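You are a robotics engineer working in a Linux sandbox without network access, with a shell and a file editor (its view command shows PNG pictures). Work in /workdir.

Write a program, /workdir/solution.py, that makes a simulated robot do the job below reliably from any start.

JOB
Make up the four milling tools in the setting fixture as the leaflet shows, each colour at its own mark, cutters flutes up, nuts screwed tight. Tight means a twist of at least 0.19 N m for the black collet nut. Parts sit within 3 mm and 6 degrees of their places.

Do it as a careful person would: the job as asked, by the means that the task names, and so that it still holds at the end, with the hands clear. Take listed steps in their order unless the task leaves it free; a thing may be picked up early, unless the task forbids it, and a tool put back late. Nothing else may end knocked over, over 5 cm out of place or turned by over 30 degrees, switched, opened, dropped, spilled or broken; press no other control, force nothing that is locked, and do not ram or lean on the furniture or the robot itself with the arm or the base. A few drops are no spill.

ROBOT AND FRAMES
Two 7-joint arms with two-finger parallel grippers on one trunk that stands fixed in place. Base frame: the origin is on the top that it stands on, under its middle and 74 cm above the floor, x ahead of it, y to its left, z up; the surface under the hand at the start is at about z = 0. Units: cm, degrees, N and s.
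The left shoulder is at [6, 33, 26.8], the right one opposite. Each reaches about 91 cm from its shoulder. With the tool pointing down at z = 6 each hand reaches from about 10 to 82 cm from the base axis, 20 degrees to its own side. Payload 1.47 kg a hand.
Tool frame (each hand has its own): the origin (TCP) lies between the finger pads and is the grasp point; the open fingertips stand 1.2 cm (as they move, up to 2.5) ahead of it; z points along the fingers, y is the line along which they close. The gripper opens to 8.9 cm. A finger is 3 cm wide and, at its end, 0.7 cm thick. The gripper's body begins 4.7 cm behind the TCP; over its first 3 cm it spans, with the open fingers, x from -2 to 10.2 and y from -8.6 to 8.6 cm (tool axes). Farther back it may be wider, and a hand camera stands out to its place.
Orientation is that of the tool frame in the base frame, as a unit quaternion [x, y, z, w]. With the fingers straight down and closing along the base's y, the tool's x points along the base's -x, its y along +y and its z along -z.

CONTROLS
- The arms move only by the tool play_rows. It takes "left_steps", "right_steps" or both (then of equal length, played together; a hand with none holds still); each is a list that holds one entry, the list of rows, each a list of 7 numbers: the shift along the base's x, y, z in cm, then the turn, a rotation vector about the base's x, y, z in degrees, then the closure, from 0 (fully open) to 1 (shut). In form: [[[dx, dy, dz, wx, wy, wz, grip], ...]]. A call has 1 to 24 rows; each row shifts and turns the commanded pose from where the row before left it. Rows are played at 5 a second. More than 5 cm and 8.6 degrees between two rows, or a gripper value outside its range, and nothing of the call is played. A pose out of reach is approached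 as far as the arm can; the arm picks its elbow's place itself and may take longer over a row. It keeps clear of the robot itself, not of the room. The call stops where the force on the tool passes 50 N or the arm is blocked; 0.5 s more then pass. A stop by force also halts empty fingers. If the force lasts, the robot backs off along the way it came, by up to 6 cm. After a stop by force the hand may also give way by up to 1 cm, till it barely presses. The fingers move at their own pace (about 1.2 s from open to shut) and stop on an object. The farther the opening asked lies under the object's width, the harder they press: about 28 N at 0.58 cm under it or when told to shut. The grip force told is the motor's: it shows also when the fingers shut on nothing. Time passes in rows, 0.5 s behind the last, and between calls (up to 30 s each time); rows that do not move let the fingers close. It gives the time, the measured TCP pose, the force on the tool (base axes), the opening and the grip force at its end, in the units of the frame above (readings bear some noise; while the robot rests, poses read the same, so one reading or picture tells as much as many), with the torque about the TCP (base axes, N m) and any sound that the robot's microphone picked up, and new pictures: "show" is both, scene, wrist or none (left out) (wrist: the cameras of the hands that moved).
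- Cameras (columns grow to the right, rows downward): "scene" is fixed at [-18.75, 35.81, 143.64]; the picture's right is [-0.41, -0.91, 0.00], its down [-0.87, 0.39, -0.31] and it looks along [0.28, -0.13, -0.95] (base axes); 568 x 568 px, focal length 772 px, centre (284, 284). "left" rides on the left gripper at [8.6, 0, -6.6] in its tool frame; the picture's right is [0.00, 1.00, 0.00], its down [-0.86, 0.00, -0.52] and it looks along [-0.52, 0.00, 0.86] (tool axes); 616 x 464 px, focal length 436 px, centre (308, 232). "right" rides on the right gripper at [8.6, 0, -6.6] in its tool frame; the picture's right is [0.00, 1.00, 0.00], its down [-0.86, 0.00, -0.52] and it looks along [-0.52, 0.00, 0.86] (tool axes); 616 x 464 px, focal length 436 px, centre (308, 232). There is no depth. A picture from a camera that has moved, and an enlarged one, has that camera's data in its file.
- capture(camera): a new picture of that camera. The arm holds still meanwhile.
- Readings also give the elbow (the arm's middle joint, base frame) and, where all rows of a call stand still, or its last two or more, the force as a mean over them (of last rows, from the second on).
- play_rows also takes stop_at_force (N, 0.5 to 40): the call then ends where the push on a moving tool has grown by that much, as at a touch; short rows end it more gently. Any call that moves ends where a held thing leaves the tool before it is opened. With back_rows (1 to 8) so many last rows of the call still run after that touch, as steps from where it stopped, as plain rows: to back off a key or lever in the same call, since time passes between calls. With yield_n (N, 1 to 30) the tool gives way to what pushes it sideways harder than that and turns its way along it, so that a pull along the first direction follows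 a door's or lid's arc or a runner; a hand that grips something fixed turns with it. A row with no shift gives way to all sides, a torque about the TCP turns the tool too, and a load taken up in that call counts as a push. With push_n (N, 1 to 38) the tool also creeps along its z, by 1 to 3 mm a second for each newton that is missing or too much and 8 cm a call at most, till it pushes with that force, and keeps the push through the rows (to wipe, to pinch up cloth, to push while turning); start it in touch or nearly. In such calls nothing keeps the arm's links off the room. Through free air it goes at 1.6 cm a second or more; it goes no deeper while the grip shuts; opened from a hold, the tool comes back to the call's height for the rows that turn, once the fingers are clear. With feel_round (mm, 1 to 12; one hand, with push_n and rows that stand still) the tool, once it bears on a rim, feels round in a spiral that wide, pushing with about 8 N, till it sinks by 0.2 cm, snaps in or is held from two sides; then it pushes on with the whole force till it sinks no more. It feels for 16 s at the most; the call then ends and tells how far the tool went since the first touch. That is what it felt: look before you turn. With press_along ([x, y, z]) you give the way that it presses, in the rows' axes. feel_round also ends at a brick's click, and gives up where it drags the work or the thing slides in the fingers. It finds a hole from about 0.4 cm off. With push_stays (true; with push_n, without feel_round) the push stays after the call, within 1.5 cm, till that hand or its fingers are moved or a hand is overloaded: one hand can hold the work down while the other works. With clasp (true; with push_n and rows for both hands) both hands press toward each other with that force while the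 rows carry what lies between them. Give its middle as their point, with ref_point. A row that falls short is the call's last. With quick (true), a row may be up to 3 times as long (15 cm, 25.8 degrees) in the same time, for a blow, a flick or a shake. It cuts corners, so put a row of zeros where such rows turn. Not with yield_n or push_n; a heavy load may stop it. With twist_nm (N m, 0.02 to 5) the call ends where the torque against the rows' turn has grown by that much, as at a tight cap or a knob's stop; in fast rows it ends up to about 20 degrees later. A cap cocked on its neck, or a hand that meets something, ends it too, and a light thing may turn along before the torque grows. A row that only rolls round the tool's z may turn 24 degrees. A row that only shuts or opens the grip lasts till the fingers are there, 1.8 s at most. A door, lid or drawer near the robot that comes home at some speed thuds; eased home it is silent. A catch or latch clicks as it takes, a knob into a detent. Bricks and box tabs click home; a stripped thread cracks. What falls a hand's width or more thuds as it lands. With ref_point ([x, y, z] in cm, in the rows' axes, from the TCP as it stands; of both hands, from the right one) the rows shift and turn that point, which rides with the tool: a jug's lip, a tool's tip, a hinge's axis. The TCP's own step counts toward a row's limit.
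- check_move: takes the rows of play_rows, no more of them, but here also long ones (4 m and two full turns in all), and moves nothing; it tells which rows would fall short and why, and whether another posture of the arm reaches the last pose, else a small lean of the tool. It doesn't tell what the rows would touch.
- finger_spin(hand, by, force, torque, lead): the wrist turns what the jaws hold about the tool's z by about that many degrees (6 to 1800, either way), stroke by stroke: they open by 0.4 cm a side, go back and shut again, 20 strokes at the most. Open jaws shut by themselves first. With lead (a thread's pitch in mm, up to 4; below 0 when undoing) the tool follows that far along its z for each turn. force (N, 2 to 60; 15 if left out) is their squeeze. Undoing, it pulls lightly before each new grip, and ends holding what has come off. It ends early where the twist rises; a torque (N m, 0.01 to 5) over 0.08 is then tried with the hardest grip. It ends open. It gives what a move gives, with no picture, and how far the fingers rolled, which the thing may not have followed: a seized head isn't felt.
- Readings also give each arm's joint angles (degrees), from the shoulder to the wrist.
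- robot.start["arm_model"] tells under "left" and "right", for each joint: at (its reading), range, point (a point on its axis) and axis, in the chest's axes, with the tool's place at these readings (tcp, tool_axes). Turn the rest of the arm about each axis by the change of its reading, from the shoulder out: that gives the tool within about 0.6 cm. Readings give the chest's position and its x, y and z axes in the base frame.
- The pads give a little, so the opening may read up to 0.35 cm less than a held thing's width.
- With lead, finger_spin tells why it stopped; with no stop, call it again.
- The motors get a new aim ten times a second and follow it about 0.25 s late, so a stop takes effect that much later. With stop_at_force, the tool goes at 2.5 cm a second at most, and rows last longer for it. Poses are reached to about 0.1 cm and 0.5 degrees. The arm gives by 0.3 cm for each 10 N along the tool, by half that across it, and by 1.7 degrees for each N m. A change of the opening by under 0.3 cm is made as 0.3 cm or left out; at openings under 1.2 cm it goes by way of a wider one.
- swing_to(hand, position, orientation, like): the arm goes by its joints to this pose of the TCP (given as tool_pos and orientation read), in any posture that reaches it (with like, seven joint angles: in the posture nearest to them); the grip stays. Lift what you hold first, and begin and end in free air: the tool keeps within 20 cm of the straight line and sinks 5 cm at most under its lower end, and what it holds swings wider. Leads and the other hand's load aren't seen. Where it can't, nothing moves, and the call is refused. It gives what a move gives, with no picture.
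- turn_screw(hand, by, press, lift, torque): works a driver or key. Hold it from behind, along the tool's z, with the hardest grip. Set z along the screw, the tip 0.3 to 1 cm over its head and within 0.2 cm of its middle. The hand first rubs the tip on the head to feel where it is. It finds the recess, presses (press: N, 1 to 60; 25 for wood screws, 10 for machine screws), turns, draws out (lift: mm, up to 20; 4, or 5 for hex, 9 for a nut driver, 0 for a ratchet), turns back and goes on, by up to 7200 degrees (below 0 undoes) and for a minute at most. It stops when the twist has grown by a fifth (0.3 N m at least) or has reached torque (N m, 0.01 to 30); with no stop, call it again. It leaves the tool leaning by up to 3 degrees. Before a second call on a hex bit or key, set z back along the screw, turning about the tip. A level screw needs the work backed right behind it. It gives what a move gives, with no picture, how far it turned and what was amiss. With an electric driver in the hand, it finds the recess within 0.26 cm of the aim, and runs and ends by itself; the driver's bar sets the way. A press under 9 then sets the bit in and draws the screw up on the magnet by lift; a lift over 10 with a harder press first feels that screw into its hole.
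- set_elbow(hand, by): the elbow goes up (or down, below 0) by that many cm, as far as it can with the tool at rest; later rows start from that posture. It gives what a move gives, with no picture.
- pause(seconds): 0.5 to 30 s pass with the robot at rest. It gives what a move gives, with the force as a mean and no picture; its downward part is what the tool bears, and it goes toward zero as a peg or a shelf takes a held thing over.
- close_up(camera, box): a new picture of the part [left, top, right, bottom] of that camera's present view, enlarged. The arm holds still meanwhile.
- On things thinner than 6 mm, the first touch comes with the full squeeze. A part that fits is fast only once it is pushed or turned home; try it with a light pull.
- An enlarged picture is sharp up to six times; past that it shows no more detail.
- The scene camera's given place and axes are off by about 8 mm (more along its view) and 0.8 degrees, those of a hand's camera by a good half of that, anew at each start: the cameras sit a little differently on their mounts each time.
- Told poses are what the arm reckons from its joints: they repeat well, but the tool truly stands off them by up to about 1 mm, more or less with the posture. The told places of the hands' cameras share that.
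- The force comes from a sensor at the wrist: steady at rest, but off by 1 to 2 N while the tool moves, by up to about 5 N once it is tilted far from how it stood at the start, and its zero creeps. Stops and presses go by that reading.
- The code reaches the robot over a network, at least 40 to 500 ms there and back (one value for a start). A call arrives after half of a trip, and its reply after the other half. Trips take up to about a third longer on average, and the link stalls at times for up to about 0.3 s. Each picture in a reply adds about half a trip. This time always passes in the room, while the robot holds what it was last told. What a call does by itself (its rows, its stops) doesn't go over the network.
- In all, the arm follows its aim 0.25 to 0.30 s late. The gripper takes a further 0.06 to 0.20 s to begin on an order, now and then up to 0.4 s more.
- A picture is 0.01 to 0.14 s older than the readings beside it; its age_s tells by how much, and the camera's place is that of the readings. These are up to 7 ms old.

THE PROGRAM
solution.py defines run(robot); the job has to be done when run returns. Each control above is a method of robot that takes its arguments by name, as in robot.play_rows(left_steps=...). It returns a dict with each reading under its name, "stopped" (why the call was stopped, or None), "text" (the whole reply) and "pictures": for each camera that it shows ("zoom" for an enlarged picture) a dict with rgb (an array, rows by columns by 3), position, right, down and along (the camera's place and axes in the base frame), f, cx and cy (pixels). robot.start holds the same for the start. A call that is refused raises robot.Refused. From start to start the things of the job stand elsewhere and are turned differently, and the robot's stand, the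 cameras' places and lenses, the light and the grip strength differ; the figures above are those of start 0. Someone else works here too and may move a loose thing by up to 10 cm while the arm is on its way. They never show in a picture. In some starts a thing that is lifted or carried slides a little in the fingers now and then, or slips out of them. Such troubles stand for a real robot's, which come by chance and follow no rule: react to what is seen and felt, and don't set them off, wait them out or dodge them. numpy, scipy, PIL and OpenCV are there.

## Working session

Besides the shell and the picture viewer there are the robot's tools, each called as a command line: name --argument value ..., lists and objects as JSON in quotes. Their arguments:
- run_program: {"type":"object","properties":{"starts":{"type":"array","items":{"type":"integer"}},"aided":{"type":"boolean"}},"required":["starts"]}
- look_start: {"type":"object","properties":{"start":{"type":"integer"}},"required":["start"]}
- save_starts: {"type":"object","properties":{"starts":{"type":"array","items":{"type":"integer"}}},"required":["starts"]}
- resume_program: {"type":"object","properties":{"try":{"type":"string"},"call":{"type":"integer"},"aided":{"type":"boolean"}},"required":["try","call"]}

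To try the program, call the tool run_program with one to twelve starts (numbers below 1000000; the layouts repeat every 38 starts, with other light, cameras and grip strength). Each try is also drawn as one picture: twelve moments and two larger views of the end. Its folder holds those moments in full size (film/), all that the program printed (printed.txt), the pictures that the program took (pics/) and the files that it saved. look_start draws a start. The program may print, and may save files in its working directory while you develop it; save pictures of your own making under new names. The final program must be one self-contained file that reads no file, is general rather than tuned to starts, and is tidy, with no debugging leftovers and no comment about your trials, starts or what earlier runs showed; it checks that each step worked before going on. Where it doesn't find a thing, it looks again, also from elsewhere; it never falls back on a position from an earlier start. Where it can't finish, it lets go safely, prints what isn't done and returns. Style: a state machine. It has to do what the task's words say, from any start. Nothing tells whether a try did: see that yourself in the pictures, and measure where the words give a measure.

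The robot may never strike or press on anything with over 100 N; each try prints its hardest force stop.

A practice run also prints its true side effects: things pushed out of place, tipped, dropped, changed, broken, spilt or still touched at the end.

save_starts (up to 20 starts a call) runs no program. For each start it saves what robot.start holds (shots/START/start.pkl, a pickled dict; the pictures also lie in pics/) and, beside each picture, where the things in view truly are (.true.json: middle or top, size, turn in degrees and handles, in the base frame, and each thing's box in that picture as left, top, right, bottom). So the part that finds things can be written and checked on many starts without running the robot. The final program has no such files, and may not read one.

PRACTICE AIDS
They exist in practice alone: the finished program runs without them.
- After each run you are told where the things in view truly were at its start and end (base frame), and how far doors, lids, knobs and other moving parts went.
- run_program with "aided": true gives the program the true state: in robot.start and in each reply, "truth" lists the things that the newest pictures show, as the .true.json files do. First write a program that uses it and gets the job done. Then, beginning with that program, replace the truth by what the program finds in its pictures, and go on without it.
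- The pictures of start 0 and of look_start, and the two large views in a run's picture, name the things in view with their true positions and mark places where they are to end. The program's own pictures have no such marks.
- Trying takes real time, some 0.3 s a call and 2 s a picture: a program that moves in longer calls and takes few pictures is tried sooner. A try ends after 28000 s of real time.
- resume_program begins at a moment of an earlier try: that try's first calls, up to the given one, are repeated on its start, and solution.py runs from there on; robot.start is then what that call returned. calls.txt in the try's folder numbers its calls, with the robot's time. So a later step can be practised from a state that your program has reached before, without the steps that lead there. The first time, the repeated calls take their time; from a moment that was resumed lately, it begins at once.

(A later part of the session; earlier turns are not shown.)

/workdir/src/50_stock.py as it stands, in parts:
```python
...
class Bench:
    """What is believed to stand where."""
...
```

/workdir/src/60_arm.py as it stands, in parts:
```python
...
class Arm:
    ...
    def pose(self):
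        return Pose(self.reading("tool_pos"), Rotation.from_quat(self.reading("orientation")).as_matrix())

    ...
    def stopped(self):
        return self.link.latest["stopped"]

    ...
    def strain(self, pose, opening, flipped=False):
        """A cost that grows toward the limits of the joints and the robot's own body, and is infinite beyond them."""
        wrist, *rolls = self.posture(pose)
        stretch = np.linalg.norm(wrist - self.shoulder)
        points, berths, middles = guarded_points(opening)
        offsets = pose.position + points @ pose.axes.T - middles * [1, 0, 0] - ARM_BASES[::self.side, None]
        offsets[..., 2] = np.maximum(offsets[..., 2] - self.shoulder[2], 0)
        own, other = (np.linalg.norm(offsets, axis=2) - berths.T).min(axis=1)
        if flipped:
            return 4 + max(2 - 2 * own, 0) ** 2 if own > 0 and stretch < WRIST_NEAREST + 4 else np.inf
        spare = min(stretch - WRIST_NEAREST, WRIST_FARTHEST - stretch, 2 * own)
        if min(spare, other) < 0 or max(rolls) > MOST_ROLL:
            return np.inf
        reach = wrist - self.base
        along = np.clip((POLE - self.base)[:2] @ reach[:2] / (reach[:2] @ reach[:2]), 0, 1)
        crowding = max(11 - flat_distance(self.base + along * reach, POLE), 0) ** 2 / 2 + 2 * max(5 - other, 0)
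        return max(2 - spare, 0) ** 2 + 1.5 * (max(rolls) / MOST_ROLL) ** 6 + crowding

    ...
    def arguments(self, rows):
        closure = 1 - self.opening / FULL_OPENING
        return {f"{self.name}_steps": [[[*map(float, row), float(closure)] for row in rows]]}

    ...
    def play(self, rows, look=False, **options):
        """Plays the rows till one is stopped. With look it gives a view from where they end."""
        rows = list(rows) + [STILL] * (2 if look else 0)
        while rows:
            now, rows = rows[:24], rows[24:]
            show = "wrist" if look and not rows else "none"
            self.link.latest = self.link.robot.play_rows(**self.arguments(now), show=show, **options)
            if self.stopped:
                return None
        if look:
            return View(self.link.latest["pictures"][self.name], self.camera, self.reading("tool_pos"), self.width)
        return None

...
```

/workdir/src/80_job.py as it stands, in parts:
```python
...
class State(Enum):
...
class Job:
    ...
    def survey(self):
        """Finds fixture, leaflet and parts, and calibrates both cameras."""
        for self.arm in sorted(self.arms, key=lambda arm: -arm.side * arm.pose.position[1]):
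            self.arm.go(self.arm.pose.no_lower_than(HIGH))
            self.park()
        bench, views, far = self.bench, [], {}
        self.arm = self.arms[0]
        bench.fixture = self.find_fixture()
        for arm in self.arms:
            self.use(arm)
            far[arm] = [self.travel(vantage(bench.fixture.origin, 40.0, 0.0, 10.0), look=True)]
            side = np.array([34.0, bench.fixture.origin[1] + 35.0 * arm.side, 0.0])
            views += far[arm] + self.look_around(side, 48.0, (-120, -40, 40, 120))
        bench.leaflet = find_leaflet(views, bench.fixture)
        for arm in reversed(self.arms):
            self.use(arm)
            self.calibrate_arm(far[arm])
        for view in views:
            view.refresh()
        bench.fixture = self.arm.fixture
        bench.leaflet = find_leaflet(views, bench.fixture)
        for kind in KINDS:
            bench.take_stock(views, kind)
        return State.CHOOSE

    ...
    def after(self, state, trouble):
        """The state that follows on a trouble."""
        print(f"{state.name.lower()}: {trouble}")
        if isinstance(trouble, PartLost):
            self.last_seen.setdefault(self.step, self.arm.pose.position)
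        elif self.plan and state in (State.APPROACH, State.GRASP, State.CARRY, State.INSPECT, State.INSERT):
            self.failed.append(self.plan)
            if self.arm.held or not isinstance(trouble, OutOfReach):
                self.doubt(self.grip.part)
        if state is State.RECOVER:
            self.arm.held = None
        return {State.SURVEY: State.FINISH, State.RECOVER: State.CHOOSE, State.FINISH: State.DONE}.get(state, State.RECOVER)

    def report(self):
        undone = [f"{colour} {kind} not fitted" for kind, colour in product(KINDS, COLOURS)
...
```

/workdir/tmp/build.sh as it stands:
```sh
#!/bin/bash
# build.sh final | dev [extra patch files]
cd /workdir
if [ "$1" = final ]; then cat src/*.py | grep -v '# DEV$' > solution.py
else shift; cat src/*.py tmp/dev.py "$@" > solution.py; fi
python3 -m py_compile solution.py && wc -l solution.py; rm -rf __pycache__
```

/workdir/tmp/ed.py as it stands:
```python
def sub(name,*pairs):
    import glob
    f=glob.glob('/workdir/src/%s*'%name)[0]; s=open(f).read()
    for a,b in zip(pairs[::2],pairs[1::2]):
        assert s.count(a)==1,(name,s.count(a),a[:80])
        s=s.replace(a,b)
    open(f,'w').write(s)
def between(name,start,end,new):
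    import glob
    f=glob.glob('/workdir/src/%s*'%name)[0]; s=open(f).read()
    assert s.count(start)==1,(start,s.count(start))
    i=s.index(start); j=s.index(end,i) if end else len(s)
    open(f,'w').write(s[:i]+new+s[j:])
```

run_program --starts '[163,165,172,236,238,244,256,259,261,265]' --aided true

```text
start 163: the program ran to its end; ended at 984 s after 417 calls; force stops 0; side effects: none; picture: runs/039_start163/film.png
truly, at the start (base frame, cm): red tool holder middle [45.3, 31.6, 6.8], turned -97.0 degrees; red collet middle [32.2, -38.4, 2.3], turned -80.0 degrees; red milling cutter middle [43.8, -39.1, 4.8], turned -84.0 degrees; yellow tool holder middle [37.7, 36.4, 6.8], turned -162.0 degrees; yellow collet middle [34.1, -49.1, 2.3], turned -80.0 degrees; yellow milling cutter middle [42.7, -28.4, 4.8], turned -84.0 degrees; green tool holder middle [40.6, 24.0, 6.8], turned -52.0 degrees; green collet middle [31.2, -33.1, 2.3], turned -80.0 degrees; green milling cutter middle [43.2, -33.8, 4.8], turned -84.0 degrees; blue tool holder middle [32.9, 28.7, 6.8], turned -112.0 degrees; blue collet middle [33.1, -43.7, 2.3], turned -80.0 degrees; blue milling cutter middle [42.1, -23.0, 4.8], turned -84.0 degrees; black collet nut middle [15.9, -18.1, 1.3], turned 118.0 degrees; black collet nut middle [15.8, -31.7, 1.3], turned 94.0 degrees; black collet nut middle [17.5, -38.6, 1.3], turned 73.0 degrees; holder stand middle [39.1, 30.2, 3.9], turned -122.0 degrees
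truly, at the end (base frame, cm): green tool holder middle [29.0, -9.4, 6.8], turned -91.0 degrees; green collet middle [29.0, -9.5, 12.3], turned -32.0 degrees; green milling cutter middle [29.0, -9.5, 14.6], turned -39.0 degrees; blue tool holder middle [29.0, -18.5, 6.8], turned 89.0 degrees; blue collet middle [29.0, -18.5, 12.3], turned -28.0 degrees; blue milling cutter middle [29.0, -18.5, 14.6], turned -95.0 degrees; black collet nut middle [29.0, 8.5, 13.0], turned 122.0 degrees; black collet nut middle [29.0, -18.5, 13.0], turned 72.0 degrees; black collet nut middle [29.0, -9.4, 13.0], turned -132.0 degrees
All four tools are made up.
REAL 767 CPU 32

start 165: the program ran to its end; ended at 969 s after 445 calls; force stops 0; side effects: none; picture: runs/039_start165/film.png
truly, at the start (base frame, cm): red tool holder middle [25.3, 21.4, 6.8], turned -47.0 degrees; red collet middle [31.4, -51.3, 2.3], turned -82.0 degrees; red milling cutter middle [43.2, -62.8, 4.8], turned -94.0 degrees; yellow tool holder middle [16.7, 18.6, 6.8], turned -112.0 degrees; yellow collet middle [32.9, -62.0, 2.3], turned -82.0 degrees; yellow milling cutter middle [44.0, -52.0, 4.8], turned -94.0 degrees; green tool holder middle [28.1, 12.8, 6.8], turned -2.0 degrees; green collet middle [30.7, -45.9, 2.3], turned -82.0 degrees; green milling cutter middle [43.6, -57.4, 4.8], turned -94.0 degrees; blue tool holder middle [19.5, 10.1, 6.8], turned -62.0 degrees; blue collet middle [32.2, -56.6, 2.3], turned -82.0 degrees; blue milling cutter middle [44.4, -46.6, 4.8], turned -94.0 degrees; black collet nut middle [20.1, -29.2, 1.3], turned 111.0 degrees; black collet nut middle [17.2, -46.2, 1.3], turned 59.0 degrees; black collet nut middle [14.7,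 -53.8, 1.3], turned 96.0 degrees; black collet nut middle [15.6, -60.9, 1.3], turned 66.0 degrees
truly, at the end (base frame, cm): red tool holder middle [29.0, -1.5, 6.8], turned -91.0 degrees; red collet middle [29.0, -1.5, 12.3], turned 7.0 degrees; yellow tool holder middle [29.0, -10.5, 6.8], turned -91.0 degrees; yellow collet middle [29.0, -10.5, 12.3], turned 7.0 degrees; yellow milling cutter middle [29.0, -10.5, 14.6], turned -24.0 degrees; green tool holder middle [29.0, -19.5, 6.8], turned -91.0 degrees; green milling cutter middle [29.0, -19.6, 14.6], turned -32.0 degrees; blue tool holder middle [29.0, -28.5, 6.8], turned -91.0 degrees; blue milling cutter middle [28.9, -28.6, 14.6], turned -66.0 degrees; black collet nut middle [29.0, -28.5, 13.0], turned 47.0 degrees; black collet nut middle [29.0, -1.5, 13.0], turned 161.0 degrees; black collet nut middle [29.0, -10.5, 13.0], turned -153.0 degrees; black collet nut middle [29.0, -19.5, 13.0], turned 169.0 degrees; collet block middle [31.8, -53.9, 0.9], turned -82.0 degrees; cutter block middle [43.7, -54.6, 1.4], turned -94.0 degrees
All four tools are made up.
REAL 852 CPU 107

start 172: the program ran to its end; ended at 1171 s after 466 calls; force stops 0; side effects: none; picture: runs/039_start172/film.png
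truly, at the start (base frame, cm): red tool holder middle [40.8, 27.4, 6.8], turned -55.0 degrees; red collet middle [33.9, -46.7, 2.3], turned -91.0 degrees; yellow tool holder middle [31.9, 25.8, 6.8], turned -120.0 degrees; yellow collet middle [33.8, -57.5, 2.3], turned -91.0 degrees; yellow milling cutter middle [50.3, -48.1, 4.8], turned -61.0 degrees; green tool holder middle [42.3, 18.5, 6.8], turned -10.0 degrees; green collet middle [34.0, -41.3, 2.3], turned -91.0 degrees; blue tool holder middle [33.4, 17.0, 6.8], turned -70.0 degrees; blue collet middle [33.8, -52.1, 2.3], turned -91.0 degrees; blue milling cutter middle [47.7, -43.4, 4.8], turned -61.0 degrees; black collet nut middle [18.3, -31.9, 1.3], turned 94.0 degrees; black collet nut middle [22.2, -49.5, 1.3], turned 119.0 degrees; black collet nut middle [11.8, -57.4, 1.3], turned 99.0 degrees; holder stand middle [37.1, 22.2, 3.9], turned -80.0 degrees; leaflet middle [54.5, -13.8, 13.3], turned -98.0 degrees
truly, at the end (base frame, cm): red tool holder middle [29.0, -1.5, 6.8], turned -91.0 degrees; red collet middle [29.0, -1.4, 12.3], turned -7.0 degrees; red milling cutter middle [29.0, -1.5, 14.6], turned 18.0 degrees; yellow tool holder middle [29.0, -10.5, 6.8], turned -91.0 degrees; yellow collet middle [29.0, -10.4, 12.3], turned -3.0 degrees; yellow milling cutter middle [29.0, -10.4, 14.6], turned 0.0 degrees; green tool holder middle [29.0, -19.5, 6.8], turned -91.0 degrees; green collet middle [29.0, -19.4, 12.3], turned -47.0 degrees; green milling cutter middle [29.0, -19.5, 14.6], turned -5.0 degrees; blue tool holder middle [29.0, -28.5, 6.8], turned -91.0 degrees; blue collet middle [29.0, -28.5, 12.3], turned -45.0 degrees; blue milling cutter middle [29.0, -28.4, 14.6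], turned -37.0 degrees; black collet nut middle [29.0, -28.5, 13.0], turned 110.0 degrees; black collet nut middle [29.0, -10.5, 13.0], turned -162.0 degrees; black collet nut middle [29.0, -1.5, 13.0], turned -144.0 degrees; black collet nut middle [29.0, -19.5, 13.0], turned -149.0 degrees
grasp: the red collet has left the fingers
All four tools are made up.
REAL 986 CPU 101

start 236: the program ran to its end; ended at 1164 s after 468 calls; force stops 0; side effects: none; picture: runs/039_start236/film.png
truly, at the start (base frame, cm): red tool holder middle [38.6, 29.8, 6.8], turned -77.0 degrees; red collet middle [31.7, -35.9, 2.3], turned -85.0 degrees; red milling cutter middle [52.1, -45.4, 4.8], turned -55.0 degrees; yellow tool holder middle [29.8, 31.6, 6.8], turned -142.0 degrees; yellow collet middle [32.6, -46.7, 2.3], turned -85.0 degrees; yellow milling cutter middle [45.9, -36.6, 4.8], turned -55.0 degrees; green tool holder middle [36.8, 21.0, 6.8], turned -32.0 degrees; green collet middle [31.2, -30.5, 2.3], turned -85.0 degrees; green milling cutter middle [49.0, -41.0, 4.8], turned -55.0 degrees; blue tool holder middle [28.0, 22.8, 6.8], turned -92.0 degrees; blue collet middle [32.2, -41.3, 2.3], turned -85.0 degrees; blue milling cutter middle [42.8, -32.1, 4.8], turned -55.0 degrees; black collet nut middle [19.4, -26.1, 1.3], turned 85.0 degrees; black collet nut middle [17.8, -38.7, 1.3], turned 115.0 degrees; black collet nut middle [24.8, -41.6, 1.3], turned 88.0 degrees; holder stand middle [33.3, 26.3, 3.9], turned -102.0 degrees
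truly, at the end (base frame, cm): red tool holder middle [29.0, 8.5, 6.8], turned -91.0 degrees; red collet middle [29.0, 8.5, 12.3], turned -20.0 degrees; yellow tool holder middle [29.0, -0.5, 6.8], turned 89.0 degrees; yellow collet middle [29.0, -0.6, 12.3], turned -2.0 degrees; green tool holder middle [29.0, -9.5, 6.8], turned -91.0 degrees; green collet middle [29.0, -9.5, 12.3], turned -47.0 degrees; green milling cutter middle [29.0, -9.5, 14.6], turned -1.0 degrees; blue tool holder middle [29.0, -18.5, 6.8], turned -91.0 degrees; blue collet middle [29.0, -18.5, 12.3], turned -36.0 degrees; blue milling cutter middle [29.0, -18.6, 14.6], turned -25.0 degrees; black collet nut middle [29.0, -18.5, 13.0], turned 133.0 degrees; black collet nut middle [29.0, 8.5, 13.0], turned -158.0 degrees; black collet nut middle [29.0, -0.5, 13.0], turned 136.0 degrees; black collet nut middle [29.0, -9.5, 13.0], turned 170.0 degrees
carry: the yellow collet has left the fingers
carry: the black nut has left the fingers
All four tools are made up.
REAL 894 CPU 50

start 238: the program ran to its end; ended at 921 s after 411 calls; force stops 0; side effects: none; picture: runs/039_start238/film.png
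truly, at the start (base frame, cm): red tool holder middle [37.2, -41.8, 6.8], turned 130.0 degrees; red collet middle [33.4, 37.7, 2.3], turned 95.0 degrees; red milling cutter middle [22.7, 45.7, 4.8], turned 74.0 degrees; yellow tool holder middle [45.9, -39.5, 6.8], turned 65.0 degrees; yellow collet middle [32.6, 48.4, 2.3], turned 95.0 degrees; yellow milling cutter middle [19.7, 35.3, 4.8], turned 74.0 degrees; green tool holder middle [34.9, -33.1, 6.8], turned 175.0 degrees; green collet middle [33.8, 32.3, 2.3], turned 95.0 degrees; green milling cutter middle [21.2, 40.5, 4.8], turned 74.0 degrees; blue tool holder middle [43.6, -30.8, 6.8], turned 115.0 degrees; blue collet middle [33.0, 43.1, 2.3], turned 95.0 degrees; blue milling cutter middle [18.2, 30.1, 4.8], turned 74.0 degrees; black collet nut middle [50.1, 12.4, 1.3], turned -115.0 degrees; black collet nut middle [48.1, 21.6, 1.3], turned -72.0 degrees; black collet nut middle [43.3, 28.0, 1.3], turned -89.0 degrees; black collet nut middle [49.9, 43.6, 1.3], turned -91.0 degrees
truly, at the end (base frame, cm): red tool holder middle [36.0, -13.5, 6.8], turned -91.0 degrees; red milling cutter middle [36.0, -13.5, 14.6], turned -22.0 degrees; yellow tool holder middle [36.0, -4.5, 6.8], turned 89.0 degrees; yellow milling cutter middle [36.0, -4.5, 14.6], turned 12.0 degrees; green tool holder middle [36.0, 4.5, 6.8], turned -91.0 degrees; green collet middle [36.0, 4.4, 12.3], turned 53.0 degrees; green milling cutter middle [36.0, 4.4, 14.6], turned 2.0 degrees; blue tool holder middle [36.0, 13.5, 6.8], turned -91.0 degrees; blue collet middle [36.0, 13.5, 12.3], turned 41.0 degrees; blue milling cutter middle [36.0, 13.5, 14.6], turned 53.0 degrees; black collet nut middle [36.0, -13.5, 13.0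], turned -142.0 degrees; black collet nut middle [36.0, -4.5, 13.0], turned -107.0 degrees; black collet nut middle [36.0, 4.5, 13.0], turned -124.0 degrees; black collet nut middle [36.0, 13.5, 13.0], turned -130.0 degrees
All four tools are made up.
REAL 761 CPU 29

start 244: the program ran to its end; ended at 1733 s after 701 calls; force stops 0; side effects: none; picture: runs/039_start244/film.png
truly, at the start (base frame, cm): red tool holder middle [26.8, 23.5, 6.8], turned -49.0 degrees; red collet middle [33.9, -46.8, 2.3], turned -88.0 degrees; red milling cutter middle [46.6, -57.3, 4.8], turned -77.0 degrees; yellow tool holder middle [18.1, 21.1, 6.8], turned -114.0 degrees; yellow collet middle [34.3, -57.6, 2.3], turned -88.0 degrees; yellow milling cutter middle [44.2, -46.8, 4.8], turned -77.0 degrees; green tool holder middle [29.2, 14.8, 6.8], turned -4.0 degrees; green collet middle [33.7, -41.4, 2.3], turned -88.0 degrees; green milling cutter middle [45.4, -52.1, 4.8], turned -77.0 degrees; blue tool holder middle [20.6, 12.4, 6.8], turned -64.0 degrees; blue collet middle [34.1, -52.2, 2.3], turned -88.0 degrees; blue milling cutter middle [43.0, -41.6, 4.8], turned -77.0 degrees; black collet nut middle [16.9, -27.2, 1.3], turned 58.0 degrees; black collet nut middle [25.7, -42.7, 1.3], turned 98.0 degrees; black collet nut middle [22.0, -59.8, 1.3], turned 85.0 degrees; leaflet middle [53.1, -10.9, 13.3], turned -88.0 degrees
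truly, at the end (base frame, cm): red tool holder middle [29.0, -1.5, 6.8], turned -91.0 degrees; red collet middle [29.0, -1.5, 12.3], turned -12.0 degrees; red milling cutter middle [29.0, -1.5, 14.6], turned -5.0 degrees; yellow tool holder middle [29.0, -10.5, 6.8], turned -91.0 degrees; yellow collet middle [29.0, -10.5, 12.3], turned -1.0 degrees; yellow milling cutter middle [29.0, -10.5, 14.6], turned -14.0 degrees; green tool holder middle [29.0, -19.5, 6.8], turned -91.0 degrees; green collet middle [29.0, -19.5, 12.3], turned -45.0 degrees; green milling cutter middle [29.0, -19.5, 14.6], turned 72.0 degrees; blue tool holder middle [29.0, -28.5, 6.8], turned -91.0 degrees; blue collet middle [29.0, -28.5, 12.3], turned 150.0 degrees; blue milling cutter middle [29.1, -28.4, 14.6], turned -54.0 degrees; black collet nut middle [29.0, -19.5, 13.0], turned 5.0 degrees; black collet nut middle [29.0, -28.5, 13.0], turned 5.0 degrees; black collet nut middle [29.0, -1.5, 13.0], turned 169.0 degrees; black collet nut middle [29.0, -10.5, 13.0], turned -169.0 degrees
carry: the green cutter has left the fingers
carry: the black nut has left the fingers
carry: the black nut has left the fingers
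carry: the black nut has left the fingers
All four tools are made up.
REAL 1350 CPU 174

start 256: the program ran to its end; ended at 1224 s after 473 calls; force stops 0; side effects: none; picture: runs/039_start256/film.png
truly, at the start (base frame, cm): red tool holder middle [46.8, 34.8, 6.8], turned -58.0 degrees; red collet middle [33.5, -38.7, 2.3], turned -88.0 degrees; yellow tool holder middle [37.8, 33.7, 6.8], turned -123.0 degrees; yellow collet middle [33.9, -49.5, 2.3], turned -88.0 degrees; yellow milling cutter middle [49.1, -37.8, 4.8], turned -74.0 degrees; green tool holder middle [47.9, 25.9, 6.8], turned -13.0 degrees; green collet middle [33.2, -33.3, 2.3], turned -88.0 degrees; green milling cutter middle [50.6, -43.0, 4.8], turned -74.0 degrees; blue tool holder middle [39.0, 24.7, 6.8], turned -73.0 degrees; blue collet middle [33.7, -44.1, 2.3], turned -88.0 degrees; blue milling cutter middle [47.6, -32.6, 4.8], turned -74.0 degrees; black collet nut middle [22.5, -30.9, 1.3], turned 119.0 degrees; black collet nut middle [12.8, -25.7, 1.3], turned 125.0 degrees; black collet nut middle [25.8, -39.5, 1.3], turned 79.0 degrees; leaflet middle [54.7, -3.8, 13.3], turned -101.0 degrees; holder stand middle [42.9, 29.8, 3.9], turned -83.0 degrees
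truly, at the end (base frame, cm): red tool holder middle [29.0, 8.5, 6.8], turned -91.0 degrees; red collet middle [29.0, 8.5, 12.3], turned -16.0 degrees; red milling cutter middle [29.0, 8.5, 14.6], turned 3.0 degrees; yellow tool holder middle [29.0, -0.5, 6.8], turned 89.0 degrees; yellow collet middle [29.0, -0.5, 12.3], turned -3.0 degrees; yellow milling cutter middle [29.0, -0.4, 14.6], turned -14.0 degrees; green tool holder middle [29.0, -9.5, 6.8], turned -91.0 degrees; green milling cutter middle [29.0, -9.5, 14.6], turned -17.0 degrees; blue tool holder middle [29.0, -18.5, 6.8], turned -91.0 degrees; blue milling cutter middle [29.0, -18.5, 14.6], turned -29.0 degrees; black collet nut middle [29.0, -18.5, 13.0], turned 133.0 degrees; black collet nut middle [29.0, -9.5, 13.0], turned 122.0 degrees; black collet nut middle [29.0, 8.5, 13.0], turned 158.0 degrees; black collet nut middle [29.0, -0.5, 13.0], turned -126.0 degrees
carry: the left hand did not get there
search: the left hand did not get there
All four tools are made up.
REAL 995 CPU 64

start 259: the program ran to its end; ended at 957 s after 427 calls; force stops 0; side effects: none; picture: runs/039_start259/film.png
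truly, at the start (base frame, cm): red tool holder middle [40.9, 28.4, 6.8], turned -42.0 degrees; red collet middle [30.6, -51.0, 2.3], turned -88.0 degrees; red milling cutter middle [40.1, -46.4, 4.8], turned -109.0 degrees; yellow tool holder middle [32.6, 24.9, 6.8], turned -107.0 degrees; yellow collet middle [31.0, -61.8, 2.3], turned -88.0 degrees; yellow milling cutter middle [43.6, -36.2, 4.8], turned -109.0 degrees; green tool holder middle [44.4, 20.1, 6.8], turned 3.0 degrees; green collet middle [30.4, -45.6, 2.3], turned -88.0 degrees; green milling cutter middle [41.8, -41.3, 4.8], turned -109.0 degrees; blue tool holder middle [36.1, 16.6, 6.8], turned -57.0 degrees; blue collet middle [30.8, -56.4, 2.3], turned -88.0 degrees; blue milling cutter middle [45.3, -31.1, 4.8], turned -109.0 degrees; black collet nut middle [17.8, -35.3, 1.3], turned 97.0 degrees; black collet nut middle [10.8, -46.7, 1.3], turned 77.0 degrees; black collet nut middle [11.5, -54.6, 1.3], turned 82.0 degrees; black collet nut middle [20.1, -54.9, 1.3], turned 120.0 degrees
truly, at the end (base frame, cm): red tool holder middle [29.0, -1.5, 6.8], turned -91.0 degrees; red milling cutter middle [28.9, -1.5, 14.6], turned -35.0 degrees; yellow tool holder middle [29.0, -10.5, 6.8], turned -91.0 degrees; yellow milling cutter middle [29.1, -10.5, 14.6], turned -62.0 degrees; green tool holder middle [29.0, -19.5, 6.8], turned -91.0 degrees; green milling cutter middle [29.1, -19.4, 14.6], turned -67.0 degrees; blue tool holder middle [29.0, -28.5, 6.8], turned -91.0 degrees; blue milling cutter middle [29.1, -28.4, 14.6], turned -101.0 degrees; black collet nut middle [29.0, -28.5, 13.0], turned 125.0 degrees; black collet nut middle [29.0, -1.5, 13.0], turned 174.0 degrees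; black collet nut middle [29.0, -19.5, 13.0], turned 138.0 degrees; black collet nut middle [29.0, -10.5, 13.0], turned -140.0 degrees; collet block middle [30.7, -53.7, 0.9], turned -88.0 degrees
grasp: stopped in row 18 (right hand): the force on the tool changed by as much as was asked; the commanded pose now lies on the row's line, as far along as theAll four tools are made up.
REAL 770 CPU 44

start 261: the program ran to its end; ended at 964 s after 418 calls; force stops 0; side effects: none; picture: runs/039_start261/film.png
truly, at the start (base frame, cm): red tool holder middle [31.2, -40.5, 6.8], turned 78.0 degrees; red collet middle [35.0, 34.6, 2.3], turned 92.0 degrees; red milling cutter middle [24.8, 46.3, 4.8], turned 87.0 degrees; yellow tool holder middle [38.4, -45.8, 6.8], turned 13.0 degrees; yellow collet middle [34.6, 45.4, 2.3], turned 92.0 degrees; yellow milling cutter middle [24.1, 35.5, 4.8], turned 87.0 degrees; green tool holder middle [36.5, -33.3, 6.8], turned 123.0 degrees; green collet middle [35.2, 29.2, 2.3], turned 92.0 degrees; green milling cutter middle [24.5, 40.9, 4.8], turned 87.0 degrees; blue tool holder middle [43.8, -38.6, 6.8], turned 63.0 degrees; blue collet middle [34.8, 40.0, 2.3], turned 92.0 degrees; blue milling cutter middle [23.8, 30.1, 4.8], turned 87.0 degrees; black collet nut middle [52.9, 11.6, 1.3], turned -109.0 degrees; black collet nut middle [46.5, 27.7, 1.3], turned -54.0 degrees; black collet nut middle [41.4, 39.3, 1.3], turned -89.0 degrees; black collet nut middle [54.2, 44.0, 1.3], turned -116.0 degrees
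truly, at the end (base frame, cm): red tool holder middle [36.0, -13.5, 6.8], turned 89.0 degrees; red milling cutter middle [36.0, -13.5, 14.6], turned -8.0 degrees; yellow tool holder middle [36.0, -4.5, 6.8], turned 89.0 degrees; yellow milling cutter middle [36.0, -4.4, 14.6], turned 27.0 degrees; green tool holder middle [36.0, 4.5, 6.8], turned -91.0 degrees; green collet middle [36.0, 4.5, 12.3], turned 59.0 degrees; green milling cutter middle [36.0, 4.5, 14.6], turned 19.0 degrees; blue tool holder middle [36.0, 13.5, 6.8], turned 89.0 degrees; blue collet middle [36.0, 13.5, 12.3], turned 42.0 degrees; blue milling cutter middle [36.0, 13.5, 14.6], turned 68.0 degrees; black collet nut middle [36.0, -13.5, 13.0], turned -140.0 degrees; black collet nut middle [36.0, -4.5, 13.0], turned -98.0 degrees; black collet nut middle [36.0, 4.5, 13.0], turned -167.0 degrees; black collet nut middle [36.0, 13.5, 13.0], turned -163.0 degrees; holder stand middle [37.4, -39.5, 3.9], turned 53.0 degrees
All four tools are made up.
REAL 752 CPU 30

start 265: the program ran to its end; ended at 921 s after 414 calls; force stops 0; side effects: none; picture: runs/039_start265/film.png
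truly, at the start (base frame, cm): red tool holder middle [35.4, 35.5, 6.8], turned -59.0 degrees; red collet middle [32.0, -37.2, 2.3], turned -97.0 degrees; red milling cutter middle [44.9, -38.0, 4.8], turned -85.0 degrees; yellow collet middle [30.7, -47.9, 2.3], turned -97.0 degrees; yellow milling cutter middle [44.1, -27.3, 4.8], turned -85.0 degrees; green tool holder middle [36.4, 26.6, 6.8], turned -14.0 degrees; green collet middle [32.6, -31.9, 2.3], turned -97.0 degrees; green milling cutter middle [44.5, -32.7, 4.8], turned -85.0 degrees; blue collet middle [31.3, -42.6, 2.3], turned -97.0 degrees; blue milling cutter middle [43.6, -21.9, 4.8], turned -85.0 degrees; black collet nut middle [19.5, -25.2, 1.3], turned 83.0 degrees; black collet nut middle [14.7, -40.2, 1.3], turned 106.0 degrees; black collet nut middle [22.3, -35.1, 1.3], turned 87.0 degrees; black collet nut middle [12.7, -50.7, 1.3], turned 95.0 degrees; holder stand middle [31.5, 30.6, 3.9], turned -84.0 degrees; leaflet middle [59.9, -5.2, 13.3], turned -91.0 degrees
truly, at the end (base frame, cm): red tool holder middle [29.0, 8.5, 6.8], turned -91.0 degrees; yellow tool holder middle [29.0, -0.5, 6.8], turned 89.0 degrees; yellow milling cutter middle [29.0, -0.4, 14.6], turned -40.0 degrees; green tool holder middle [29.0, -9.5, 6.8], turned -91.0 degrees; green collet middle [29.0, -9.4, 12.3], turned -58.0 degrees; green milling cutter middle [29.0, -9.5, 14.6], turned -42.0 degrees; blue tool holder middle [29.0, -18.5, 6.8], turned -91.0 degrees; blue collet middle [29.0, -18.5, 12.3], turned -44.0 degrees; blue milling cutter middle [29.0, -18.5, 14.6], turned -97.0 degrees; black collet nut middle [29.0, -18.5, 13.0], turned 128.0 degrees; black collet nut middle [29.0, -0.5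, 13.0], turned -142.0 degrees; black collet nut middle [29.0, 8.5, 13.0], turned 156.0 degrees; black collet nut middle [29.0, -9.5, 13.0], turned -150.0 degrees
All four tools are made up.
REAL 753 CPU 33
```

```bash
cd /workdir/tmp && python3 sm.py '039*' 420
```

```text
== 039_start163
#417; swings; 5
== 039_start165
#445; swings; 9
== 039_start172
#57 yhol i pr0.8
#110 rcol #120 !grasp: has left the fingers (34,-47,2 t0) R0 h2.7 w2.5 p-0>0 pr0.1
#192 rcut i pr0.0
#228 gcut i pr0.1
#466; swings; 3
== 039_start236
#117 ycol #128 !carry: has left the fingers (32,-47,3 t49) R3 h3.3 w2.5 p9>-40 i pr0.8
#294 ynut #303 !carry: has left the fingers R1 h1.3 w4.2 p-10>-10 pr-0.0
#468; swings; 6
== 039_start238
#411; swings; 5
== 039_start244
#71 ghol i pr0.8
#90 bhol i pr0.9
#109 rcol #121 !grasp: has left the fingers (34,-47,2 t0) R0 h2.7 w2.5 p-0>0 pr0.0
#180 bcol #189 !carry: has left the fingers (34,-55,3 t82) R6 h3.3 w2.5 p23>-60 i pr1.1
#258 gcut #267 !carry: has left the fingers (36,-28,0 t90) L25 h4.0 w8.0 p-10>lay R8 h6.0 w1.0 p21>-70 i pr-0.0
#400 ynut #410 !carry: has left the fingers R0 h1.3 w4.2 p0>0 pr0.6
#536 bnut #567 !carry: has left the fingers R5 h1.3 w4.2 p10>-80 #595 !carry: has left the fingers R22 h1.3 w4.2 p-10>lay L8 h1.3 w4.2 p60>-30 i pr0.0
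#701; swings; 5
== 039_start256
#88 bhol i pr0.9
#220 rnut #233 !carry: did not get there #242 !search: did not get there R1 h1.3 w4.2 p-10>-10 pr-0.0
#473; swings; 5
== 039_start259
#72 ghol i pr0.1
#362 bnut #369 !grasp: the force on the tool changed by as R3 h1.3 w4.2 p-30>-30 pr0.0
#427; swings; 4
== 039_start261
#200 bcut pr3.4 i pr0.0
#418; swings; 3
== 039_start265
#414; swings; 7
```

```bash
cd /workdir/tmp && mkdir -p src_v2 && cp ../src/*.py src_v2/ && sed -n '/#220 /,/#246 /p' ../runs/039_start256/log.txt | grep -v "truth\|STATE" | cut -c1-190; sed -n '/#364 /,/#372 /p' ../runs/039_start259/log.txt | grep -v "STATE\|truth.*29\." | cut -c1-190; sed -n '/#536 /,/#660 /p' ../runs/039_start244/log.txt | awk '/^  #/{n=$1; if(!/left the tool/)next} !/STATE|rejected|leaflet|locate|truth.*29\.0|station/{print n,$0}' | cut -c1-170
```

```text
  #220 5 r 609.4 29.15,-18.5,24.15 yp -42.6,0.6 F -0.3,-0.1,0.1 Tz 0.0 w 3.19 0.1 j 7,-44,21,149,14,73,60
 seated blue cutter 0.46 [-0.03  0.09 -0.13] 0.5
  #221 17 r 616.1 25,-65.96,38.04 yp -30.3,-0.3 F 0.1,-0.2,0.2 Tz 0.0 w 3.19 0.0 j 1,-29,-45,109,-20,92,-10
  #222 1 r 617.2 25,-65.89,38.05 yp -30.3,-0.2 F -0.4,-0.3,0 Tz 0.0 w 3.19 0.1 j 1,-29,-45,109,-20,92,-10
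  #223 swing_to r 619.5 25,-65.95,37.99 yp -29.9,-0.1 F -0.1,-0.3,0 Tz 0.0 w 3.19 0.0 j -58,-18,-2,110,-0,88,-30
  #224 1 l 622.0 25.09,65.99,37.85 yp 29.9,-0.1 F -0.3,-0.4,-1.5 Tz 0.0 w 5.35 0.1 j -21,-22,-30,110,-11,89,-20
  #225 check_move  every row is in reach
 plan black nut [ 22.56 -30.86  -0.  ] 0 0.0 left cost 2.9 hold 1.3 w 4.2 [ 15. -10.   0.] [ 43. -10.   0.] None  
  #226 24 l 628.4 26.16,24.21,22.66 yp 20.5,-6.0 F -0.1,-0.3,-1.4 Tz 0.0 w 5.35 0.1 j -4,-52,18,155,17,82,24
  #227 24 l 634.1 22.63,-30.91,11.65 yp 14.6,-10.1 F 0.1,-0.5,-1.4 Tz -0.01 w 5.35 0.1 j 45,54,46,70,-28,69,101
  #228 10 l 637.0 22.46,-30.8,8.02 yp 14.6,-10.1 F -0.2,-0.2,-1.3 Tz 0.0 w 5.35 0.0 j 45,56,44,72,-28,64,102
 locate black nut 0.8 [-0.24 -0.05  0.  ]
  #229 12 l 640.7 22.39,-30.92,3.61 yp 14.6,-10.1 F -0.1,-0.1,-1.4 Tz 0.01 w 5.35 0.1 j 46,59,42,73,-30,60,101
 locate black nut 0.82 [-0.05 -0.05 -0.  ]
  #230 1 l 642.2 22.29,-30.86,3.4 yp 14.6,-10.1 F -0.1,-0.4,-1.2 Tz 0.0 w 5.35 0.0 j 46,60,42,74,-30,60,102
  #231 1 l 644.4 22.3,-30.86,3.42 yp 14.3,-9.7 F -0.1,-0.5,-1.5 Tz 0.01 w 4.04 27.2 j 46,59,42,74,-30,59,102
  #232 4 l 646.1 22.42,-30.97,4.88 yp 14.3,-10.2 F -0.2,-0.1,-2.5 Tz 0.0 w 4.04 27.9 j 46,58,42,73,-29,61,101
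  #233 18 l 647.8 22.38,-30.88,16.58 yp 14.3,-10.1 F 0.1,0,-2.6 Tz 0.0 w 4.04 28.0 j 46,51,47,66,-26,75,101 left hand out of reach, approached as far as the arm can: row 3 (row 3: the arm wo
carry: the left hand did not get there
  #234 capture scene 
  #235 4 l 650.1 22.35,-30.96,6.93 yp 14.7,-10.0 F -0.2,-0.1,-2.4 Tz 0.0 w 4.04 27.3 j 45,57,45,72,-29,64,102
  #236 5 l 652.1 22.4,-30.91,4.93 yp 14.8,-9.8 F -0.2,-0.2,-2.2 Tz 0.01 w 4.04 27.5 j 45,58,44,74,-30,61,102
  #237 7 l 654.6 22.26,-30.98,3.43 yp 14.2,-10.3 F -0.1,-0.7,-1.1 Tz -0.01 w 4.04 27.6 j 46,60,43,73,-30,60,102 stopped in row 7 (left hand): the force on the tool changed by as much as was 
  #238 1 l 656.1 22.26,-30.97,3.42 yp 14.2,-10.3 F -0.3,0,-1.2 Tz 0.01 w 6.0 0.0 j 46,60,43,73,-30,60,102
  #239 5 l 658.0 22.28,-30.93,8.16 yp 14.2,-10.3 F -0.2,0,-1.3 Tz 0.0 w 6.0 0.0 j 45,56,44,72,-28,64,101
  #240 24 l 659.8 22.28,-30.9,16.42 yp 14.2,-10.3 F -0.2,0,-1.4 Tz 0.01 w 6.0 0.1 j 46,50,46,67,-24,74,100 left hand out of reach, approached as far as the arm can: row 3 (row 3: the arm wou
  #241 24 l 665.5 21.91,8.32,31.16 yp 24.1,-4.1 F -0.5,0.2,-1.4 Tz 0.01 w 6.0 0.1 j 11,-43,30,133,23,88,56
  #242 1 l 666.8 21.62,12.02,31.83 yp 24.6,-3.7 F 0,0,-1.6 Tz 0.0 w 6.0 0.0 j 11,-48,25,136,21,92,53
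search: the left hand did not get there
  #243 capture scene 
  #244 1 l 669.0 21.63,12,31.82 yp 24.6,-3.7 F -0.1,-0.1,-1.5 Tz 0.0 w 8.0 0.1 j 11,-48,25,136,21,92,53
  #245 3 l 670.5 21.63,12,31.82 yp 24.6,-3.7 F -0.2,0,-1.6 Tz 0.01 w 8.0 0.0 j 11,-48,25,136,21,92,53
  #246 21 l 677.1 25.06,65.92,38.15 yp 29.7,-0.2 F 0,-0.2,-1.5 Tz 0.01 w 8.0 0.0 j 1,-29,-45,109,-20,92,-11
  #364 21 r 824.3 25,-65.92,38 yp -30.0,0.1 F -0.2,0.1,-0.2 Tz 0.0 w 5.42 0.0 j -18,-23,-32,110,-12,89,-18
  #365 swing_to r 826.0 20.45,-35.77,33.92 yp -10.9,-20.1 F -0.5,0.4,0 Tz 0.02 w 5.42 0.0 j -11,-47,0,135,0,112,-0
  #366 check_move  every row is in reach
 plan black nut [ 17.73 -35.24  -0.  ] 0 0.0 right cost 14.3 hold 1.3 w 4.2 [-11. -20.   0.] [-19. -20.   0.] None FLIP ASLANT
  #367 7 r 828.1 20.42,-35.77,12.15 yp -11.0,-20.1 F -0.5,0.1,0 Tz 0.0 w 5.42 0.1 j -11,-43,-0,169,0,74,0
  #368 5 r 829.8 20.43,-35.76,11.08 yp -10.4,-20.0 F -0.4,0.2,0 Tz 0.02 w 5.42 0.3 j -11,-42,-0,170,-0,72,-0
 locate black nut 0.83 [-0.05  0.05  0.  ]
  #369 19 r 834.1 18.07,-35.33,4.42 yp -11.0,-19.6 F -0.8,1.2,2.1 Tz 0.0 w 5.42 0.1 j -11,-35,0,180,-0,55,0 stopped in row 18 (right hand): the force on the tool changed by as much as was as
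grasp: stopped in row 18 (right hand): the force on the tool changed by as much as was asked; the commanded pose now lies on the row's line, as far along as the tool got
  #370 capture scene 
 truth black collet nut [15.2, -39.8, 1.3] 94.0 0
  #371 1 r 835.1 18.07,-35.33,4.42 yp -11.0,-19.6 F -1,1.4,2 Tz -0.02 w 5.42 0.0 j -11,-35,0,180,-0,55,0
  #372 8 r 837.3 20.39,-35.74,10.99 yp -11.0,-19.9 F -0.5,0,0.1 Tz 0.01 w 5.42 0.1 j -11,-42,-0,171,-0,71,0
#536  seated black nut 0.78 [-0.02  0.07 -0.45] 0.4
#538  plan black nut [ 22.47 -38.74   2.64] 180 0.0 right cost 13.2 hold 1.3 w 4.2 [-83. -30.   0.] [ 0. 40.  0.] [ 11. -59.   2.]  
#558  examine black nut [ 10.26 -59.03   2.11] 91 [0.84 0.81 0.76 0.73]
#560  plan black nut [  8.96 -59.04   2.13] 91 0.0 right cost 5.0 hold 1.3 w 4.2 [-180.   11.    0.] [-79. -80.   0.] None  
#566   #566 22 r 1413.3 10.5,-58.79,23.21 yp -179.1,10.4 F -0.2,0,-0.2 Tz -0.02 w 0.0 18.7 j -100,-45,23,151,6,73,94 stopped in row 5 (right hand): the held thing left th
#567 carry: the black nut has left the fingers
#568  truth black collet nut [7.3, -62.0, 2.1] -39.0 90
#578  leads [ 11. -59.  23.] 3.9@7,-62,2 3.9@7,-62,2 3.9@7,-62,2 3.9@7,-62,2 3.7@7,-62,1
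#586  examine black nut [  7.26 -62.02   2.12] 90 [0.85 0.83 0.8  0.76]
#588  plan black nut [  6.44 -63.03   2.12] 90 0.0 right cost 4.6 hold 1.3 w 4.2 [-129.   10.    0.] [-34. -80.   0.] None  
#594   #594 21 r 1466.2 7.32,-62.05,21.1 yp -129.1,10.3 F -0.4,-0.1,-0.2 Tz 0.0 w 0.84 1.3 j -78,-43,-4,157,-12,59,53 stopped in row 4 (right hand): the held thing left t
#595 carry: the black nut has left the fingers
#596  truth black collet nut [7.0, -61.8, 1.3] -94.0 180
#606  leads [  7. -62.  21.] 4.0@7,-62,2 4.0@7,-62,2 4.0@7,-62,2 4.0@7,-62,2 1.9@27,-79,-0 1.9@27,-79,-0
#614  examine black nut [  6.99 -61.78   1.32] 180 [0.88 0.87 0.86 0.8 ]
#616  plan black nut [  6.99 -61.78   2.62] 180 0.0 right cost 21.7 hold 1.3 w 4.2 [-153.  -10.    0.] [90. 60.  0.] [44. 29.  2.]  
#638  examine black nut [44.67 28.12  2.1 ] 90 [0.82 0.8  0.79 0.75]
#641  plan black nut [44.73 26.82  2.11] 90 0.0 left cost 8.0 hold 1.3 w 4.2 [-88.  60.   0.] [ 51. -30.   0.] None  
#649  firm 0.69
#654  held black nut [0.69 0.38 0.42] [0.7  0.37 0.42] [ 0.04  0.01 -0.02] 0.1 [ 29.09 -28.51  21.96] 0.3
#659  proud 0.04 True
```

```bash
cd /workdir/tmp && cat > e4.py <<'EOF'
from ed import *
sub('60','''+ 2 * max(5 - other, 0)''','''+ 1.2 * max(8 - other, 0)''',
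'''        """Plays the rows till one is stopped. With look it gives a view from where they end."""''','''        """Plays the rows till one is stopped or falls short. With look it gives a view from where they end."""''',
'''            self.link.latest = self.link.robot.play_rows(**self.arguments(now), show=show, **options)
            if self.stopped:
''','''            end = self.pose.position + np.sum(now, axis=0)[:3]
            self.link.latest = self.link.robot.play_rows(**self.arguments(now), show=show, **options)
            if self.stopped or np.linalg.norm(self.pose.position - end) > 1.5:
''')
sub('80','''        if state is State.RECOVER:
            self.arm.held = None
        return {State.SURVEY: State.FINISH, State.RECOVER: State.CHOOSE, State.FINISH: State.DONE}.get(state, State.RECOVER)
''','''        if state is State.RECOVER:
            self.arm.held = None
            return State.CHOOSE
        return State.RECOVER
''','''        if isinstance(trouble, PartLost):
''','''        if state in (State.SURVEY, State.FINISH):
            self.tries[state] += 1
            if self.tries[state] < 3:
                return state
            return State.FINISH if state is State.SURVEY else State.DONE
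        if isinstance(trouble, PartLost):
''','''        bench, views, far = self.bench, [], {}
        self.arm = self.arms[0]
''','''        self.arm, self.bench = self.arms[0], Bench()
        bench, views, far = self.bench, [], {}
''')
EOF
python3 e4.py && cat p_chaos.py
```

```text
# dev only: opens the fingers at a random moment of the carry
_RNG=np.random.default_rng(); _LEFT=dict(holder=2,collet=3,cutter=4,nut=2); _T0[1]=4500
_carry=Job.carry
def carry(s):
    if s.tries[s.step]>1 or _RNG.random()>_LEFT[s.kind]/(4-COLOURS.index(s.colour)): return _carry(s)
    _LEFT[s.kind]-=1; arm=s.arm; rows=[]
    for step in arm.steps(arm.route(s.plan.hover(arm.held,s.plan.stopover or s.seat),s.bench.obstacles(berth=BERTH),held=arm.held)):
        count=int(max(np.linalg.norm(step[:3])/4.8,np.linalg.norm(step[3:])/8.5))+1; rows+=[step/count]*count
    rows=(rows+[STILL]*3)[:24]; k=_RNG.integers(1,len(rows)); rows=rows[:k+3]
    arm.opening=arm.width+1.0
    a=arm.arguments(rows)
    for r in a[arm.name+'_steps'][0][:k]: r[6]=1.0
    arm.held=None; arm.link.latest=_SPY.play_rows(**a)
    raise PartLost('CHAOS %s'%s.seat)
Job.carry=carry
def screw(s): s.tight.add(s.colour); return State.CHOOSE
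Job.screw=screw
```

```bash
cd /workdir && tmp/build.sh dev tmp/p_chaos.py
```

```text
2230 solution.py
```

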